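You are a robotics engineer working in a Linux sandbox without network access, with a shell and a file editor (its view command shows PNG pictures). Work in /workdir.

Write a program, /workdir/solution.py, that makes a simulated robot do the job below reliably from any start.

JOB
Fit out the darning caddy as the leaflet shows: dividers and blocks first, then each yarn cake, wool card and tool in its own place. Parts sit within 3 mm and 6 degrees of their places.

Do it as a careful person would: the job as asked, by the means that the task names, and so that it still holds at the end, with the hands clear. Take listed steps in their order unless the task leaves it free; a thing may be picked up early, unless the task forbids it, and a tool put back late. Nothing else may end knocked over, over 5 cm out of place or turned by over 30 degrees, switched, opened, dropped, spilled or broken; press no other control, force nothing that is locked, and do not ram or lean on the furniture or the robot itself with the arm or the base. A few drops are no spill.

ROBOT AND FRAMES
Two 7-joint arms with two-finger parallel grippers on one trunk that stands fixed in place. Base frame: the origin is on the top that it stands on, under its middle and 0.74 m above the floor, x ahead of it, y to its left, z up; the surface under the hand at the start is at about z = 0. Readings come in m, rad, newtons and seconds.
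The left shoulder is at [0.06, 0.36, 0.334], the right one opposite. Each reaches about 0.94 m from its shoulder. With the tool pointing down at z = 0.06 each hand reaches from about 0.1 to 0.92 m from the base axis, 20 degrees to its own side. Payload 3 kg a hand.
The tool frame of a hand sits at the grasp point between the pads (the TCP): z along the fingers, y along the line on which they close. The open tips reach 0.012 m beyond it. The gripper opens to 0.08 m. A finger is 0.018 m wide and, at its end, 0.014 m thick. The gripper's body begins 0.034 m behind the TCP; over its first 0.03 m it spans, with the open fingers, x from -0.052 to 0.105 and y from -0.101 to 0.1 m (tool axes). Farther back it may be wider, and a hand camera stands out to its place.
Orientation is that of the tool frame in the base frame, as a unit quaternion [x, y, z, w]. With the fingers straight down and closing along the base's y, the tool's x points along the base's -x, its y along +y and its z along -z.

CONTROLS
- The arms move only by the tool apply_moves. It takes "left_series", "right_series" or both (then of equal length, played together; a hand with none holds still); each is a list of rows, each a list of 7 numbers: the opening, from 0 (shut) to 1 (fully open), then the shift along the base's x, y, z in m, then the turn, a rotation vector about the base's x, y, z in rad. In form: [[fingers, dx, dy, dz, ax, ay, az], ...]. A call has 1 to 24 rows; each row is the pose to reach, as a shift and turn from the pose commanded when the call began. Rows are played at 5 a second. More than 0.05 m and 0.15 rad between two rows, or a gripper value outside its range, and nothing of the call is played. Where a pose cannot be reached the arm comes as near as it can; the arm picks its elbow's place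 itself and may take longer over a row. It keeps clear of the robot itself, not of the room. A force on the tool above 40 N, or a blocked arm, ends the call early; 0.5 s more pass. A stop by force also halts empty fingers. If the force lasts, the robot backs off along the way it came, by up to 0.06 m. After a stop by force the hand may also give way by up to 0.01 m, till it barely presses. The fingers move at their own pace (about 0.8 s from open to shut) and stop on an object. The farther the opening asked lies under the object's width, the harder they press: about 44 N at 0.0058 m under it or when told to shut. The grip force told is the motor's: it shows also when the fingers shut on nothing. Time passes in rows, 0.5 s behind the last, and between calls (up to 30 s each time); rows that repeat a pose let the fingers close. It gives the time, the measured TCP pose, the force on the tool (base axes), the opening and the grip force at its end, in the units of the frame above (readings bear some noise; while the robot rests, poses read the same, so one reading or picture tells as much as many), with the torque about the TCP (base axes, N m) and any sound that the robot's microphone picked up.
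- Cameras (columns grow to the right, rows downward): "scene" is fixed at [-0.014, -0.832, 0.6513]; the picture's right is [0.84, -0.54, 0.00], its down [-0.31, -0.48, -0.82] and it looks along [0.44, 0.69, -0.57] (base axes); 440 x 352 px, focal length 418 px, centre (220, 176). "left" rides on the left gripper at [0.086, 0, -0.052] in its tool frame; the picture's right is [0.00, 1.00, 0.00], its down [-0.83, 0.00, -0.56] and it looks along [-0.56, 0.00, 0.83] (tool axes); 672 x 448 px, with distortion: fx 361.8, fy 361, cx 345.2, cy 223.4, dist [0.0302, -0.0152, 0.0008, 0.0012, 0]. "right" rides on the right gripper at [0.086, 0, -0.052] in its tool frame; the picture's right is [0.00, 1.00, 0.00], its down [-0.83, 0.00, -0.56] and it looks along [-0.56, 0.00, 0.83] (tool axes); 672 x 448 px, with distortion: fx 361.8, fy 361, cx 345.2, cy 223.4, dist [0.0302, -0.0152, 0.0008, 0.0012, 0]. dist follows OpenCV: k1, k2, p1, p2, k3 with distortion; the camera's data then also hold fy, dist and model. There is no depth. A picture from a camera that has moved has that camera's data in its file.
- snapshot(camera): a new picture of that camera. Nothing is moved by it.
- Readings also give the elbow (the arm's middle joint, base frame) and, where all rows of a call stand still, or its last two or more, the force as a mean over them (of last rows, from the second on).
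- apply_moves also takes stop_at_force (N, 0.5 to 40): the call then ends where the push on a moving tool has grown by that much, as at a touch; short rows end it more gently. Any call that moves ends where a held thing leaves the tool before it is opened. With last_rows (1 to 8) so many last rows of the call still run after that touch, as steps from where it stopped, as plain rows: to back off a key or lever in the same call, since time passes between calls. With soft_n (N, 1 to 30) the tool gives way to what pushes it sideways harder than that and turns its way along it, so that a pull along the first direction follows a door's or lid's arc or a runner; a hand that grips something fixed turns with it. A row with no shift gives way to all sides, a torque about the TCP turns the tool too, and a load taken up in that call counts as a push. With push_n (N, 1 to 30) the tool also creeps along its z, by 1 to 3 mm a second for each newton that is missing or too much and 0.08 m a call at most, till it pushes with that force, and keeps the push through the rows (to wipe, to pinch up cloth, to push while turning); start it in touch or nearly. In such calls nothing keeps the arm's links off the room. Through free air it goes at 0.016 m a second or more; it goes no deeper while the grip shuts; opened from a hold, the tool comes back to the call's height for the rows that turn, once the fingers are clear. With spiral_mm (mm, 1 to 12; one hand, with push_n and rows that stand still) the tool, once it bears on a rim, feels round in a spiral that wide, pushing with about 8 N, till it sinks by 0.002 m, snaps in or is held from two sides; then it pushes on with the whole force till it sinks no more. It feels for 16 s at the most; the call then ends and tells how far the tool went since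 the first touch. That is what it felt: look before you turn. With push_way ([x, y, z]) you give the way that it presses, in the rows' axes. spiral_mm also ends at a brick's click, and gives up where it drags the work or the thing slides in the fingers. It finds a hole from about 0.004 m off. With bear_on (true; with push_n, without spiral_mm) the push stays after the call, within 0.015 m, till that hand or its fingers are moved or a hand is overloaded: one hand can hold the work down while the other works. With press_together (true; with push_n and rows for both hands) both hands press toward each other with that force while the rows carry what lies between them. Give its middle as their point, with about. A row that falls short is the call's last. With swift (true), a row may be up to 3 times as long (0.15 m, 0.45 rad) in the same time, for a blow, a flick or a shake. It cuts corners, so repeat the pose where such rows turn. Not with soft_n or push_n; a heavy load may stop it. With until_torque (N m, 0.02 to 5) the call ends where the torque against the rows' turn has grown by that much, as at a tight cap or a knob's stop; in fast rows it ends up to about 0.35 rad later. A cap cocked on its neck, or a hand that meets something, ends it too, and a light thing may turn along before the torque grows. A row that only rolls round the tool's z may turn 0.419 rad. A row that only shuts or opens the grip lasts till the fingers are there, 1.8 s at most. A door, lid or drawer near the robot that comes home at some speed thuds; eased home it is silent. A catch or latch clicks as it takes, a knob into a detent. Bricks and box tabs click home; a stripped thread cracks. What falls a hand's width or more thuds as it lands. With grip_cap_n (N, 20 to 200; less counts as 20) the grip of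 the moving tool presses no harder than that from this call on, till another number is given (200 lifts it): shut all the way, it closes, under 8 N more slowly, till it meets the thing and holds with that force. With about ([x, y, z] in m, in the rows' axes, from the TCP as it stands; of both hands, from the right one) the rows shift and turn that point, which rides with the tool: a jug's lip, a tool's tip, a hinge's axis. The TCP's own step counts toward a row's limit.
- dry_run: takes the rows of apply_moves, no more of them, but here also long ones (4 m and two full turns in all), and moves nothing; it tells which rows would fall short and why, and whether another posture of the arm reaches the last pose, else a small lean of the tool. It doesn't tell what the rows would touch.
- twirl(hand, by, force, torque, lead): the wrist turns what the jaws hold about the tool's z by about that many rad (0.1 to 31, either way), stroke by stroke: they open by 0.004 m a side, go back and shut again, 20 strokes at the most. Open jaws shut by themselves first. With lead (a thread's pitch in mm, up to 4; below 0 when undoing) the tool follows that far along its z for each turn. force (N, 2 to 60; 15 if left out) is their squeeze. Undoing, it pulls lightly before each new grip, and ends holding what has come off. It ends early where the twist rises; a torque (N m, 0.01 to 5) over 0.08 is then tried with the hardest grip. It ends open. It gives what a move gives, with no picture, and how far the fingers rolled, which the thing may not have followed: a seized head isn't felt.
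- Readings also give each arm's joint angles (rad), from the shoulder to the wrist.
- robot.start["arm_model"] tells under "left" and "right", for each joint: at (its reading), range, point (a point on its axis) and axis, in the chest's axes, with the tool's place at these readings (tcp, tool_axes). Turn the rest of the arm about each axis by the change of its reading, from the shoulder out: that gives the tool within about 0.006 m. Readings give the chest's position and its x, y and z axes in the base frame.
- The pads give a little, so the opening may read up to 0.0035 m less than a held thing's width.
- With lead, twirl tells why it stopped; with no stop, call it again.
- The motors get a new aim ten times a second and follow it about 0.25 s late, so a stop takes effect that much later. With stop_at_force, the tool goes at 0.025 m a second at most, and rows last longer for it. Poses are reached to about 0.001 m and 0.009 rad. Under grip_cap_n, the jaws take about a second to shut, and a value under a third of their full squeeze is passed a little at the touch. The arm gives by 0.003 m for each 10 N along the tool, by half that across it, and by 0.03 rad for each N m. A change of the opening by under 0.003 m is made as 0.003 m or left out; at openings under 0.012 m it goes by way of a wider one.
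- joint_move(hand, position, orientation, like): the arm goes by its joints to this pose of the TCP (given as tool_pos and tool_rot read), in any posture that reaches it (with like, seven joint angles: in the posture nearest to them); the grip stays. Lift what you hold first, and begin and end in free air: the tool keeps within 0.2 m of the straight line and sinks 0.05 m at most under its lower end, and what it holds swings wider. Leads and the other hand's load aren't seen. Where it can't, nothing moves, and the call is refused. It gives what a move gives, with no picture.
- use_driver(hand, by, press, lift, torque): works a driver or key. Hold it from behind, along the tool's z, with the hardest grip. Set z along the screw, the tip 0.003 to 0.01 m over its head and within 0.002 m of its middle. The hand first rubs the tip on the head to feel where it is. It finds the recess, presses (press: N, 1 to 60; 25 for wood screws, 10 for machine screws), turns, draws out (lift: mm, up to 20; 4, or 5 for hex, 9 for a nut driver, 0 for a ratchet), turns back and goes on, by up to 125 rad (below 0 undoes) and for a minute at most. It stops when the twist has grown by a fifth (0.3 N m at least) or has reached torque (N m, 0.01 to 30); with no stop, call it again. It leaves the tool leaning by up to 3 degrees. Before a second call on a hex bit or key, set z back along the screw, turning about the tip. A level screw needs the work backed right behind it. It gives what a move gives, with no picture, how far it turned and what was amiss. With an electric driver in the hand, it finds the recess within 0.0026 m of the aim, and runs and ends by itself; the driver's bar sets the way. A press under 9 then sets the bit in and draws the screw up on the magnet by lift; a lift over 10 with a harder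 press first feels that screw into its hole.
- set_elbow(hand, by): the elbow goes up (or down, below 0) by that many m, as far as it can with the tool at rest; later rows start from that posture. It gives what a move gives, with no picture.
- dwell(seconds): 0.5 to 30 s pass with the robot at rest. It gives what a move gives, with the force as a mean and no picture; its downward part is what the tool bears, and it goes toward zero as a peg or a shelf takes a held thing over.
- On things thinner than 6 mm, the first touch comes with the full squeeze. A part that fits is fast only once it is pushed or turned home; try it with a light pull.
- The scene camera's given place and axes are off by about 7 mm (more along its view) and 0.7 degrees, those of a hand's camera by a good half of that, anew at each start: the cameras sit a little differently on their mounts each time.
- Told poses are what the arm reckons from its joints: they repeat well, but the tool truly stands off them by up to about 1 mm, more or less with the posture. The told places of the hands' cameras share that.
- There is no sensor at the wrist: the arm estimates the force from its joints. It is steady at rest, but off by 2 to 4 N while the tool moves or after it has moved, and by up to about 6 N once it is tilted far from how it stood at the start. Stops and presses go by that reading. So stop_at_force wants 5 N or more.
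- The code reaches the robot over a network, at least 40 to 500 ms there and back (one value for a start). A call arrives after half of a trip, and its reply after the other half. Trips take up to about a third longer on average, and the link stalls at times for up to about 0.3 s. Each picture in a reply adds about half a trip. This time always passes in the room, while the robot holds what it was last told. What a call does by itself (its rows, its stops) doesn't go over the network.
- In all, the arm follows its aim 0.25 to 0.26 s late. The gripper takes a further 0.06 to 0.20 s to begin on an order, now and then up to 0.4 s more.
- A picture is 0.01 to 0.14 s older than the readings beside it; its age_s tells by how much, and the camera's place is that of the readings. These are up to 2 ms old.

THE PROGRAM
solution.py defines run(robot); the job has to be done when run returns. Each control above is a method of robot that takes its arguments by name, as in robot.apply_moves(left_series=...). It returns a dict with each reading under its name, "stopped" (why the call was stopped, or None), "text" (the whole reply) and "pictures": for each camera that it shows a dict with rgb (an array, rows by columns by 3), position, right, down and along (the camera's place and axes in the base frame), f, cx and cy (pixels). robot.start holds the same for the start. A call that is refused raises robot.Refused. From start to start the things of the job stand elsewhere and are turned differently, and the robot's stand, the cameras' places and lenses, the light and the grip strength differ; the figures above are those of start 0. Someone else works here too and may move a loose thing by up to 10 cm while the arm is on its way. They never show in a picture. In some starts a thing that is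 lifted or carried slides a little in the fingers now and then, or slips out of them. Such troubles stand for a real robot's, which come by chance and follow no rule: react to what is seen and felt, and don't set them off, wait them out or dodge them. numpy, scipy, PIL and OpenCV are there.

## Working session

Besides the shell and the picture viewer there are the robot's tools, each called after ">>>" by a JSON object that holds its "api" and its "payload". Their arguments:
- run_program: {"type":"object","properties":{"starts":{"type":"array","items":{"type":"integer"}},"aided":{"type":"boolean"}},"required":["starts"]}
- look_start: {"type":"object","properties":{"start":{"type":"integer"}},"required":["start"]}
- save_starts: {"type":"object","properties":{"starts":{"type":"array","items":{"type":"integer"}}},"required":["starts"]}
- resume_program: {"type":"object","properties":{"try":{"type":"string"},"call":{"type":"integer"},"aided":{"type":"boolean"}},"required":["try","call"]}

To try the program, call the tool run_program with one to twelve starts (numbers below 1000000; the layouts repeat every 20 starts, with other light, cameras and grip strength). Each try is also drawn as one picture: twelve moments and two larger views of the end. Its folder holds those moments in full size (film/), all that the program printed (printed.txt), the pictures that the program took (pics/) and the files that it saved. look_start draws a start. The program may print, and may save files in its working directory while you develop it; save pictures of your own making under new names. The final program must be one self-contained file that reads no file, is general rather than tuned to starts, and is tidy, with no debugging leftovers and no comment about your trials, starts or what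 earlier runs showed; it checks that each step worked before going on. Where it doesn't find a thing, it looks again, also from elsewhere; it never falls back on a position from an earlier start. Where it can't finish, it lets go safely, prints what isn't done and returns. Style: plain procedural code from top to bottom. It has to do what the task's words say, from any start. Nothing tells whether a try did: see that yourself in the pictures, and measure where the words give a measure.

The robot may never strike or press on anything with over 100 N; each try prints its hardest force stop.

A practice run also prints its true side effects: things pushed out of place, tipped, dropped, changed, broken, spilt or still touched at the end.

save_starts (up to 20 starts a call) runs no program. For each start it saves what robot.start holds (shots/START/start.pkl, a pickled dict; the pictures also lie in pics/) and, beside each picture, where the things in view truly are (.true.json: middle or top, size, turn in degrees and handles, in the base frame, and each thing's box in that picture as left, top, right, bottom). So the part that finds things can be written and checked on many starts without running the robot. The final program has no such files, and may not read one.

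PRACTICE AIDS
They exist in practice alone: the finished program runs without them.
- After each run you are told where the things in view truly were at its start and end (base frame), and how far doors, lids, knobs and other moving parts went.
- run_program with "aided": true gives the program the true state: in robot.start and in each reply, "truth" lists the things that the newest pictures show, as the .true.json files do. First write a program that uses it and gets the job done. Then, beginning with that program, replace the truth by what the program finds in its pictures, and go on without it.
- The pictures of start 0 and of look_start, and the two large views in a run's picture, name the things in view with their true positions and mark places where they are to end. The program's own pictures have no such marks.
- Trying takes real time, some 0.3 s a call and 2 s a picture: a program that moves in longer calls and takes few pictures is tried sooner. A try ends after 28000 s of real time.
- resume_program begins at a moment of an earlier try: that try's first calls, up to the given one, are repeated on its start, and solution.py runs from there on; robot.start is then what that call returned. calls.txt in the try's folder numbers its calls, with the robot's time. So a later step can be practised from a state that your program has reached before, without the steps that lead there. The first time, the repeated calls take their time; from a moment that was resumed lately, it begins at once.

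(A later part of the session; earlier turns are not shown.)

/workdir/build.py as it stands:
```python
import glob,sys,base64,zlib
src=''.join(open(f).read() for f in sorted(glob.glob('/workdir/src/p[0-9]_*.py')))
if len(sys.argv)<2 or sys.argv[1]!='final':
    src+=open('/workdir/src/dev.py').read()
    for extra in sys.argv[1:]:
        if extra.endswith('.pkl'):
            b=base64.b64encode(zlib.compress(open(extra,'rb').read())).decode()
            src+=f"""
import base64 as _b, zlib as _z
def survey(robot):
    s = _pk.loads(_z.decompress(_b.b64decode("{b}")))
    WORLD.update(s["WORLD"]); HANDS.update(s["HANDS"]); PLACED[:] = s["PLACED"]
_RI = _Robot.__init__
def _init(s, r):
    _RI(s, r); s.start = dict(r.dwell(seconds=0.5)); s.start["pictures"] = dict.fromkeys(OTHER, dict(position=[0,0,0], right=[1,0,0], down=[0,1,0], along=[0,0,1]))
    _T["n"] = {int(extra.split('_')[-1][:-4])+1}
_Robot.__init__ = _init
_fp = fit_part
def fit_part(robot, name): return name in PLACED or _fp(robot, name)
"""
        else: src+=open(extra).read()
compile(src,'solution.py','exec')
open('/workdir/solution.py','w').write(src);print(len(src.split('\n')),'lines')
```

View /workdir/v/a.png

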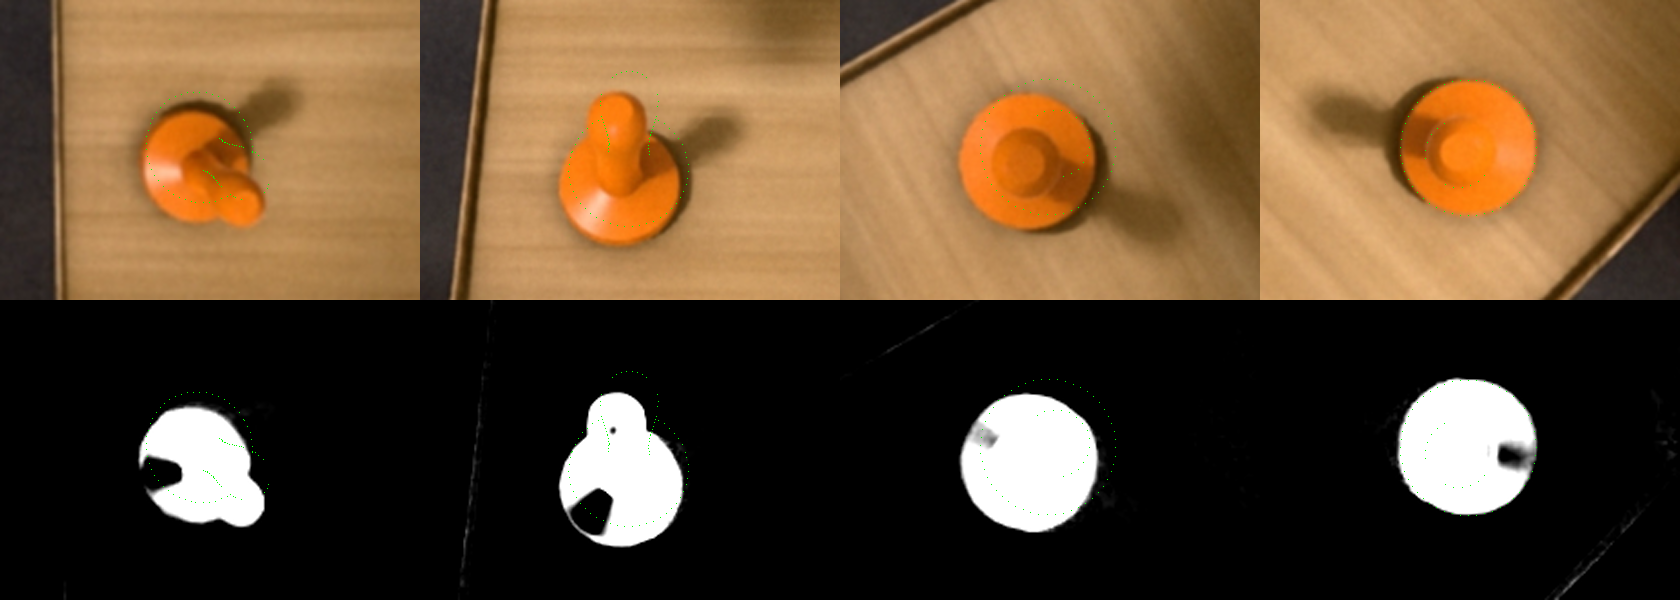

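```bash
cd /workdir && ls && wc -l src/*.py && python3 build.py && ls runs | tail -20
```

```text
_all.py
build.py
c1.py
c2.py
cakes.pkl
cal4.pkl
cal4b.pkl
collect.py
drop.py
ds.py
ed.py
exlib.txt
fin.py
first5.py
j1.py
keep.pkl
late.py
lib.py
lim2.py
m1.py
m2.py
m3.py
m4.py
m5.py
meas.py
mont.py
o1.txt
o2.txt
one.py
pics
runs
shift.py
shots
solution.py
src
src_bak1
src_bak2
src_bak3
src_bak4
start0
sv.py
t1.py
t10.py
t11.py
t12.py
t13.py
t2.py
t3.py
t4.py
t5.py
t6.py
t7.py
t8.py
t9.py
tr.py
v
    93 src/dev.py
   309 src/p1_shapes.py
   543 src/p2_vision.py
   318 src/p3_motion.py
   268 src/p4_survey.py
   603 src/p5_job.py
  2134 total
2135 lines
035_start142
035_start147
035_start149
035_start155
035_start157
035_start158
036_start160
036_start161
036_start162
036_start163
036_start164
036_start165
036_start166
036_start167
037_start163
038_start163
039_start163
040_start163
041_start163
042_start163
```

```bash
cd /workdir && cat src/p1_shapes.py && cat src/dev.py && cat build.py
```

```text
"""Fit out the darning caddy as its leaflet shows.

The parts are found by fitting their shapes to the pictures of the two hand cameras. One hand
carries a part while the other watches it from the side, and each part is checked in its place
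before the next is fetched. Lengths are in mm, angles in degrees, poses are 4 x 4 matrices.
"""
import itertools

import cv2
import numpy as np
from scipy import ndimage, spatial
from scipy.spatial.transform import Rotation


# ---------------------------------------------------------------- poses

def pose(shift=(0, 0, 0), turn=(0, 0, 0)):
    """The pose with this shift and this rotation vector."""
    result = np.eye(4)
    result[:3, :3] = cv2.Rodrigues(np.radians(np.array(turn, float)))[0]
    result[:3, 3] = shift
    return result


def spun(angle):
    return pose(turn=(0, 0, angle))


def raised(frame, height):
    return pose((0, 0, height)) @ frame


def turned(frame, turn, pivot):
    """The pose after a turn about a point, both given in the base frame."""
    return pose(pivot, turn) @ pose(-np.asarray(pivot)) @ frame


def inverse(frame):
    return np.linalg.inv(frame)


def carry(frame, points):
    return np.asarray(points, float) @ frame[:3, :3].T + frame[:3, 3]


def turn_of(frame):
    return Rotation.from_matrix(frame[:3, :3]).as_rotvec(degrees=True)


def length(vector):
    return np.linalg.norm(vector, axis=-1)


def unit(vector):
    return vector / np.maximum(length(vector), 1e-9)[..., None]


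def angle_between(first, second):
    return np.degrees(np.arccos(np.clip(unit(first) @ unit(second), -1, 1)))


def bearing(vector):
    return np.degrees(np.arctan2(vector[1], vector[0]))


def heading(angle):
    return np.array([np.cos(np.radians(angle)), np.sin(np.radians(angle)), 0.0])


def wrapped(angle):
    return (angle + 180) % 360 - 180


def spaced(low, high, step):
    """Evenly spread values that keep half a step away from both ends."""
    count = max(1, int(round((high - low) / step)))
    return low + (np.arange(count) + 0.5) * (high - low) / count


def lattice(*axes):
    return np.stack(np.meshgrid(*axes, indexing="ij"), -1).reshape(-1, len(axes)).astype(float)


# ---------------------------------------------------------------- shapes
# A shape holds samples of its edges and of its skin, and the solids that hide what is behind
# them. An edge sample is a row of: point, direction, the normals of its two faces, the widths
# of these faces, and whether it shows only as an outline.

UP = np.array([0.0, 0.0, 1.0])


def box(x, y, z):
    """The low and high corner of a box; a single number stands for the span from -it to it."""
    return np.array([(-span, span) if np.isscalar(span) else span for span in (x, y, z)], float).T


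def within(points, boxes):
    result = np.zeros(len(points), bool)
    for low, high in boxes:
        inside = np.flatnonzero((points[:, 2] > low[2]) & (points[:, 2] < high[2]))
        for axis in (1, 0):
            inside = inside[(points[inside, axis] > low[axis]) & (points[inside, axis] < high[axis])]
        result[inside] = True
    return result


def edge_rows(points, along, normal1, normal2, width1, width2, outline_only):
    rows = np.empty((len(points), 15))
    rows[:, 0:3], rows[:, 3:6], rows[:, 6:9], rows[:, 9:12] = points, along, normal1, normal2
    rows[:, 12], rows[:, 13], rows[:, 14] = width1, width2, outline_only
    return rows


def box_skin(boxes, step):
    """Points and normals on the faces of boxes."""
    rows = []
    for corners, axis, side in itertools.product(boxes, range(3), (0, 1)):
        points = lattice(*[[corners[side, i]] if i == axis else spaced(*corners[:, i], step)
                           for i in range(3)])
        normals = np.tile(np.eye(3)[axis] * (2 * side - 1), (len(points), 1))
        rows.append(np.hstack([points, normals]))
    return np.vstack(rows)


def sawn_shape(boxes, cuts=(), holes=(), step=3.0):
    """A shape made of boxes, less the cuts, with round holes (x, y, z, radius) in its top."""
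    def solid(points):
        return within(points, boxes) & ~within(points, cuts)

    edges = []
    for corners, axis in itertools.product([*boxes, *cuts], range(3)):
        points = lattice(*[spaced(*corners[:, i], step) + 0.01 if i == axis else corners[:, i]
                           for i in range(3)])
        along, first, second = np.roll(np.eye(3), -axis, axis=0)
        quarters = [(a * first, b * second) for a in (-1, 1) for b in (-1, 1)]
        filled = [solid(points + 0.1 * (a + b)) for a, b in quarters]
        for (a, b), full in zip(quarters, filled):
            found = points[full & (np.sum(filled, axis=0) == 1)]
            widths = [np.cumprod([solid(found + 0.1 * inward + (reach - 0.5) * across)
                                  & ~solid(found - 0.1 * inward + (reach - 0.5) * across)
                                  for reach in range(1, 25)], axis=0).sum(axis=0)
                      for inward, across in ((a, b), (b, a))]
            edges.append(edge_rows(found, along, -a, -b, *widths, False))
    skin = box_skin(boxes, step)
    skin = skin[~solid(skin[:, :3] + 0.1 * skin[:, 3:]) & solid(skin[:, :3] - 0.1 * skin[:, 3:])]
    for x, y, z, radius in holes:
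        outward = np.array([heading(angle) for angle in spaced(0, 360, 115 / radius)])
        edges.append(edge_rows((x, y, z) + radius * outward, np.cross(UP, outward), UP, -outward,
                               6, 20, False))
        skin = skin[length(skin[:, :3] - (x, y, z)) > radius]
    solids = [(corners.mean(axis=0), np.ptp(corners, axis=0) / 2, False) for corners in boxes]
    return finished_shape(np.vstack(edges), skin, solids)


def tub_shape(x, y, height, corner):
    """An open tub with round corners, of which only the straight parts of the rim make clear edges."""
    shape = sawn_shape([box(x, y, (0, height))], step=8)
    edges = shape["edges"]
    straight_parts = np.any(np.abs(edges[:, :2]) < (x - corner, y - corner), axis=1)
    return {**shape, "edges": edges[straight_parts & (edges[:, 2] > height - 1)]}


def lathe_shape(profile, cylinders, step=3.0):
    """A round shape from its profile (radius, z), listed from the foot's middle to the top's."""
    profile = np.array(profile, float)
    runs = np.diff(profile, axis=0)
    slopes = unit(runs)

    def swept(angles, radial, axial):
        return np.array([radial * heading(angle) + axial * UP for angle in angles])

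    edges, skin = [], []
    facets = np.arange(0, 360, 7.5)
    for start, run, (dr, dz) in zip(profile, runs, slopes):
        for share in spaced(0, 1, step / length(run)):
            radius, z = start + share * run
            ring = spaced(0, 360, np.degrees(step / max(radius, 2)))
            skin.append(np.hstack([swept(ring, radius, z), swept(ring, dz, -dr)]))
            if abs(dz) > 0.01:
                edges.append(edge_rows(swept(facets, radius, z), swept(facets, dr, dz),
                                       swept(facets - 3.75, dz, -dr), swept(facets + 3.75, dz, -dr),
                                       20, 20, True))
    for (radius, z), (dr1, dz1), (dr2, dz2) in zip(profile[1:], slopes, slopes[1:]):
        if dr1 * dz2 - dz1 * dr2 > 0.15:
            ring = spaced(0, 360, np.degrees(min(step, radius / 4) / radius))
            edges.append(edge_rows(swept(ring, radius, z), swept(ring + 90, 1, 0),
                                   swept(ring, dz1, -dr1), swept(ring, dz2, -dr2), 20, 20, True))
    solids = [(UP * (low + high) / 2, np.array([radius, radius, (high - low) / 2]), True)
              for radius, low, high in cylinders]
    return finished_shape(np.vstack(edges), np.vstack(skin), solids)


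def finished_shape(edges, skin, solids):
    cloud = np.vstack([skin[:, :3], edges[edges[:, 14] == 0, :3]])
    ends = np.array([middle + sign * half for middle, half, _ in solids for sign in (-1, 1)])
    middle = (ends.min(axis=0) + ends.max(axis=0)) / 2
    return {"edges": edges, "skin": skin, "solids": solids, "cloud": cloud, "middle": middle,
            "half": np.ptp(ends, axis=0) / 2}


# ---------------------------------------------------------------- the kit
# Each shape has its origin in the middle of its foot. The caddy's x points from its label to
# its back; dividers and cards have their faces across y.

BOARD_TOP = 9.0
CADDY_FLOOR, CADDY_RIM, BLOCK_TOP = 8.0, 38.0, 44.0
HOLE_DEPTH, SLOT_DEPTH = 26.0, 20.0
HOLES = {"gold": (14, 13), "red": (14, -13), "purple": (-14, 13), "white": (-14, -13)}
SLOTS = {"green": 19, "pink": 0, "blue": -19}

SHAPES = {
    "board": sawn_shape([box(178.5, 447.5, (0, BOARD_TOP))], step=8),
    "leaflet": sawn_shape([box((0, 323), 210, (-3, 0))], step=8),
    "basket": tub_shape(138, 128.5, 70, 30),
    "caddy": sawn_shape(
        [box(72, 98, (0, CADDY_FLOOR))]
        + [box(x, 98, (CADDY_FLOOR, CADDY_RIM)) for x in ((-72, -62), (62, 72))]
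        + [box(62, y, (CADDY_FLOOR, CADDY_RIM)) for y in ((-98, -88), (88, 98))],
        [box(2.6, y, (CADDY_FLOOR, CADDY_RIM)) for y in ((-92, -88), (88, 92))]
        + [box(x, (y - 2.6, y + 2.6), (CADDY_FLOOR, CADDY_RIM))
           for x in ((-66, -62), (62, 66)) for y in (-30, 30)]),
    "rack": sawn_shape([box(52, 55, (0, 16))], [box((x - 2.6, x + 2.6), 55, (4, 16)) for x in (-38, 0, 38)]),
    "card stand": sawn_shape([box(26, 95, (0, 26))]),
    "tool stand": sawn_shape([box(26, 90, (0, 26))]),
    "long divider": sawn_shape([box(91.5, 2, (0, 30)), box(20, 2, (30, 52))],
                               [box((x - 2.6, x + 2.6), 2, (15, 30)) for x in (-30, 30)], step=2.5),
    "short divider": sawn_shape([box(65.5, 2, (0, 30)), box(12.5, 2, (30, 50))],
                                [box(2.6, 2, (0, 15))], step=2.5),
    "slotted block": sawn_shape([box(29, 27, (0, BLOCK_TOP))],
                                [box((x - 2.25, x + 2.25), 22.8, (BLOCK_TOP - SLOT_DEPTH, BLOCK_TOP))
                                 for x in SLOTS.values()], step=2.5),
    "drilled block": sawn_shape([box(29, 27, (0, BLOCK_TOP))],
                                holes=[(x, y, BLOCK_TOP, 8.55 if colour == "gold" else 6.5)
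                                       for colour, (x, y) in HOLES.items()], step=2.5),
    "cake": lathe_shape([(0, 0), (21.5, 0), (24.5, 6), (24.5, 42), (21.5, 48), (0, 48)],
                        [(24.5, 0, 48)]),
    "mushroom": lathe_shape([(0, 0), (10, 0.3), (18, 2.3), (23, 5), (25, 8), (24.5, 10.5), (21.5, 13), (12, 17),
                             (8.2, 23), (7.5, 35), (7.9, 48), (9.6, 68), (9.4, 75), (7, 81.5), (3.5, 84), (0, 84)],
                            [(20, 0, 4), (25, 4, 13), (8.5, 13, 84)]),
    "card": sawn_shape([box(22, 1.5, (0, 62)), box(20, 3.3, (24, 48))], step=2),
    "tool": lathe_shape([(0, 0), (4.2, 0), (6, 3.5), (6, 56), (5, 62), (3, 66), (0, 66)],
                        [(6, 0, 64), (1.5, 64, 90)], step=2),
    "needle case": lathe_shape([(0, 0), (6.1, 0), (7.9, 3.5), (7.9, 48), (8.2, 50), (8.2, 70),
                                (6.5, 73), (0, 73)], [(8, 0, 73)], step=2),
}
SHAPES["tool"]["cloud"] = np.vstack([SHAPES["tool"]["cloud"], lattice([-1.5, 1.5], [-1.5, 1.5], range(66, 91, 3))])

# The leaflet's steps: name, kind, colour, what takes the part, and its pose in that.
FITTINGS = [
    ("long divider", "long divider", "wood", "caddy", pose((0, 0, CADDY_FLOOR), (0, 0, 90))),
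    ("left short divider", "short divider", "wood", "caddy", pose((0, 30, CADDY_FLOOR))),
    ("right short divider", "short divider", "wood", "caddy", pose((0, -30, CADDY_FLOOR))),
    ("slotted block", "slotted block", "wood", "caddy", pose((-32, 60, CADDY_FLOOR))),
    ("drilled block", "drilled block", "wood", "caddy", pose((-32, -60, CADDY_FLOOR))),
]
CONTENTS = [
    *[(f"{colour} cake", "cake", colour, "caddy", pose((32, y, CADDY_FLOOR)))
      for colour, y in (("teal", 0), ("red", -60), ("yellow", 60))],
    ("mushroom", "mushroom", "orange", "caddy", pose((-32, 0, CADDY_FLOOR))),
    *[(f"{colour} card", "card", colour, "slotted block", pose((x, 0, BLOCK_TOP - SLOT_DEPTH), (0, 0, 90)))
      for colour, x in SLOTS.items()],
    *[(name, kind, colour, "drilled block", pose((*HOLES[colour], BLOCK_TOP - HOLE_DEPTH)))
      for name, kind, colour in (("latch hook", "tool", "white"), ("crochet hook", "tool", "purple"),
                                 ("loom pick", "tool", "red"), ("needle case", "needle case", "gold"))],
]
FURNITURE = [("board", "board", "dark"), ("leaflet", "leaflet", "white"), ("basket", "basket", "canvas"),
             ("caddy", "caddy", "wood"), ("rack", "rack", "wood"), ("card stand", "card stand", "wood"),
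             ("tool stand", "tool stand", "wood")]
STANDS = ("rack", "card stand", "tool stand")
ROUND = ("cake", "mushroom", "tool", "needle case")
FLAT = ("long divider", "short divider", "card")
SLIM = ("card", "tool", "needle case")
IN_STANDS = ("long divider", "short divider", *SLIM)
KIND = {entry[0]: entry[1] for entry in FURNITURE + FITTINGS + CONTENTS}
COLOUR = {entry[0]: entry[2] for entry in FURNITURE + FITTINGS + CONTENTS}
SEAT = {step[0]: step[3:] for step in FITTINGS + CONTENTS}

WORLD = {}      # name -> pose of each thing that has been found
HANDS = {}      # "left" and "right" -> what is known of that hand
PLACED = []     # the parts that have been seen in their places
MISSES = []     # the plans that did not work out


def shape_of(name):
    return SHAPES[KIND[name]]


def middle_of(name):
    return carry(WORLD[name], shape_of(name)["middle"])


def homes_of(name):
    """The stands in which a part may wait."""
    return [home for home in STANDS
            if KIND[name] in IN_STANDS and home in WORLD and (home == "rack") == ("divider" in name)]


def holder_of(name):
    return next((side for side, hand in HANDS.items() if hand["holds"] == name), None)


def hand_boxes(opening):
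    """Fingers, body, camera and wrist in the tool frame."""
    boxes = [box(19, 101, (-60, -34)), box(32, 101, (-105, -60)), box((-53, -19), 16, (-88, -42)),
             box((62, 106), 18, (-76, -34)), box((19, 80), 8, (-102, -60)), box(58, 58, (-270, -105))]
    for side in (-1, 1):
        for x, y, z in ((9, (0, 14), (-6, 12)), (10, (7, 19), (-14, -6)), (11, (11, 25), (-34, -14))):
            boxes.append(box(x, sorted(side * (opening / 2 + np.array(y))), z))
    return boxes


# ================= development wrapper
import pickle as _pk, time as _time, traceback as _tb, os as _os
_T = {"t": 0, "n": 0, "f": open("trace.txt", "w"), "views": [], "last": None, "v": 0}
def _log(*a):
    print(f"[{_T['n']} {_T['t']:.0f}s]", *a, file=_T["f"], flush=True)
def _show(T): return f"[{T[0,3]:.1f} {T[1,3]:.1f} {T[2,3]:.1f} yaw {bearing(T[:3,0]):.1f} tilt {angle_between(T[:3,2],UP):.1f}]"
def _r(a, n=1): return np.round(np.asarray(a, float), n).tolist()
class _Robot:
    def __init__(s, r): s._r = r; s.start = r.start; s.Refused = r.Refused
    def __getattr__(s, k):
        f = getattr(s._r, k)
        def g(**kw):
            r = f(**kw); _T["n"] += 1
            if "t" in r: _T["t"] = r["t"]
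            ex = " | ".join(l for l in r["text"].split("\n") if not l.startswith(("left_", "right_", "chest", "t:", "left joints", "right joints")) and "so far" not in l)
            if k != "snapshot" and ex.strip() and (k != "dry_run" or "fall short" in ex): _log("  reply", k, ex[:260])
            if "truth" in r: _T["truth"] = r["truth"]
            return r
        return g
def _wrap(name, before=None, after=None):
    f = globals()[name]
    def g(*a, **k):
        if before: before(*a, **k)
        r = f(*a, **k)
        if after: after(r, *a, **k)
        return r
    globals()[name] = g
def _state():
    return dict(MISSES=list(MISSES), WORLD=dict(WORLD), HANDS={s: {k: v for k, v in h.items() if k != "view"} for s, h in HANDS.items()}, PLACED=list(PLACED))
_take_view = take_view
def take_view(robot, side):
    v = _take_view(robot, side); v["id"] = _T["v"]; _T["v"] += 1; v["call"] = _T["n"]; _T["views"].append(v)
    _T["views"] = _T["views"][-(22 if _T["v"] < 23 else 3):]
    _pk.dump({**{k: v[k] for k in ("side", "lens", "told", "hands", "id", "call")}, "jpg": cv2.imencode(".jpg", v["rgb"].round().astype(np.uint8), [1, 98, cv2.IMWRITE_JPEG_SAMPLING_FACTOR, cv2.IMWRITE_JPEG_SAMPLING_FACTOR_444])[1], "before": _state()}, _T["vf"])
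    return v
def _mark(tag, ids=None):
    vs = [v for v in _T["views"] if ids is None or v["id"] in ids]
    _pk.dump({"tag": tag, "ids": ids, "errors": {v["id"]: v["error"] for v in vs}, "call": _T["n"], **_state()}, _T["vf"]); _T["vf"].flush()
_T["vf"] = open("views.pkl", "wb")
def _a_measure(r, robot, side, name, *a, **k):
    o = foot_offsets(name); h = HANDS[side]; ids = [_T["v"] - 2, _T["v"] - 1]
    _log(f"  meas v{ids[0]} s={r:.2f} dx={o[:,0].mean():.2f} dy={_r(o[[0,3],1],2)} z={_r(o[[0,3],2])} tilt={tilt_of(name):.1f} F={_r(h['force'])} lag={_r(h['tool'][:3,3]-h['aim'][:3,3])} op={h['opening']:.1f} cad={_r(WORLD['caddy'][:3,3])},{bearing(WORLD['caddy'][:3,0]):.2f}" + (f" gr={_r(inverse(h['grasp'])[:3,3])}" if h["holds"] else ""))
    _mark("measure " + name, ids)
_wrap("measure", after=_a_measure)
_wrap("choose_plan", after=lambda p, robot, name: _log("PLAN", name, _show(WORLD[name]), p["side"], f"cost {p['cost']:.1f} open {p['opening']} rel {p['release']} drop {p['drop']} final {p['final']} grip {_r(p['grip'][:3,3])} pitch {angle_between(p['grip'][:3,2],-UP):.0f} take {_r(polar(p['side'], steadied(name) @ p['grip']),0)} leave {_r(polar(p['side'], p['goal'] @ p['grip']),0)}"))
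_wrap("find", after=lambda r, views, name, *a, **k: _log("  find", name, bool(r), _show(WORLD[name]) if r else "", f"{support(views, name):.2f}" if r else "", "v", views[0].get("id") if views else None, len(views)))
_wrap("still_there", after=lambda r, view, name: (_log("  still", name, r, _show(WORLD[name]), f"v{view['id']} s={support([view], name):.2f}"), _mark("still " + name, [view["id"]])))
_wrap("survey", after=lambda r, robot: (_mark("survey"), _log("fix", [_r([*h["fix"][:3, 3], *turn_of(h["fix"])], 2) for h in HANDS.values()], _show(WORLD["caddy"]))))
_wrap("take", after=lambda r, robot, name, plan, target: _log("  took op", HANDS[plan["side"]]["opening"]))
_wrap("wiggle", before=lambda robot, side, name, size: _log("  wiggle", size))
_wrap("sink", after=lambda r, robot, side, name, height: _log("  sunk", r, height, _r(foot_offsets(name)[:, 2].mean()), "F", _r(HANDS[side]["force"])))
_wrap("rim_height", after=lambda r, name: _log("  rim", r))
_wrap("post_watcher", after=lambda r, robot, view, name: _log("  watcher", _r(HANDS[OTHER[view["side"]]]["tool"][:3, 3], 0), _r(polar(OTHER[view["side"]], HANDS[OTHER[view["side"]]]["tool"])[3:], 0)))
_wrap("fit_part", before=lambda robot, name: (_pk.dump(_state(), open(f"state_{_T['n']}.pkl", "wb")), _log("PART", name)), after=lambda r, robot, name: _log("DONE" if r else "FAILED", name, f"cpu {_time.process_time():.0f}"))
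_settle = settle
def settle(views, name, plays, *a):
    f = WORLD[name]; _settle(views, name, plays, *a); d = inverse(f) @ WORLD[name]
    if plays == SLIDING_PLAYS: _log(f"  grasp v{views[0]['id']} s={support(views, name):.2f} moved {_r(d[:3,3])} {_r(turn_of(d))}")
    if len(views) == 1: _mark("grasp " + name, [views[0]["id"]])
_print = print
def print(*a, **k):
    if "file" not in k:
        _log("PRINT", *a)
        if str(a[0]).startswith("Trouble"):
            key = a[0].split(":")[0]; _T[key] = _T.get(key, 0) + 1
            if _T[key] >= _T.get("limit", 4): raise KeyError("too many troubles")
    _print(*a, **k)
_run = run
def run(robot):
    try:
        _run(_Robot(robot))
    except Exception:
        _log(_tb.format_exc()); _print(_tb.format_exc()[-300:])
    _mark("end"); _log("END cpu", round(_time.process_time()), "MB", __import__("resource").getrusage(0).ru_maxrss // 1024)

def _truth_near(name):
    ts = [t for t in _T.get("truth", []) if isinstance(t, dict) and KIND[name].split()[-1] in t["name"].replace("hook", "tool").replace("pick", "tool")]
    if not ts or name not in WORLD: return ""
    t = min(ts, key=lambda t: length(1000 * np.array(t["centre"]) - middle_of(name)))
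    return f"truth d={_r(1000 * np.array(t['centre']) - middle_of(name), 0)} tilt {t['tilt']}"
def _note(tag): return lambda r, robot, name: (_log("NOTE", tag, name, r, _r(middle_of(name), 0) if r else "", f"tilt {tilt_of(name):.0f}" if r else "", _T.get("truth_near", lambda n: "")(name)), _pk.dump(_state(), open(f"state_{_T['n']}.pkl", "wb")))
_wrap("look_again", after=_note("again")); _wrap("confirm", after=_note("confirm"))
_wrap("park_both", before=lambda robot: _log("NOTE both", [_r(h["joints"][:3]) for h in HANDS.values()]) if WORLD else 0, after=lambda r, robot: _log("  joints", [_r(h["joints"][:3]) for h in HANDS.values()]))
_wrap("approach", after=lambda r, robot, name, plan: r is None and _log("NOTE no room"))
_wrap("find_caddy", after=lambda r, views: _log("  find caddy", bool(r), _show(WORLD["caddy"]) if r else "", f"{r:.2f}", "v"))
_polish = polish
def polish(views, name, play):
    r = _polish(views, name, play)
    if name == "caddy" and play[2] == 0.3: _log(f"  caddy check {r:.2f}")
    return r
_wrap("set_fingers", after=lambda r, robot, side, opening, **k: opening == 0 and _log("  shut", round(HANDS[side]["opening"], 1), _r(HANDS[side]["force"])))
import glob,sys,base64,zlib
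src=''.join(open(f).read() for f in sorted(glob.glob('/workdir/src/p[0-9]_*.py')))
if len(sys.argv)<2 or sys.argv[1]!='final':
    src+=open('/workdir/src/dev.py').read()
    for extra in sys.argv[1:]:
        if extra.endswith('.pkl'):
            b=base64.b64encode(zlib.compress(open(extra,'rb').read())).decode()
            src+=f"""
import base64 as _b, zlib as _z
def survey(robot):
    s = _pk.loads(_z.decompress(_b.b64decode("{b}")))
    WORLD.update(s["WORLD"]); HANDS.update(s["HANDS"]); PLACED[:] = s["PLACED"]
_RI = _Robot.__init__
def _init(s, r):
    _RI(s, r); s.start = dict(r.dwell(seconds=0.5)); s.start["pictures"] = dict.fromkeys(OTHER, dict(position=[0,0,0], right=[1,0,0], down=[0,1,0], along=[0,0,1]))
    _T["n"] = {int(extra.split('_')[-1][:-4])+1}
_Robot.__init__ = _init
_fp = fit_part
def fit_part(robot, name): return name in PLACED or _fp(robot, name)
"""
        else: src+=open(extra).read()
compile(src,'solution.py','exec')
open('/workdir/solution.py','w').write(src);print(len(src.split('\n')),'lines')
```

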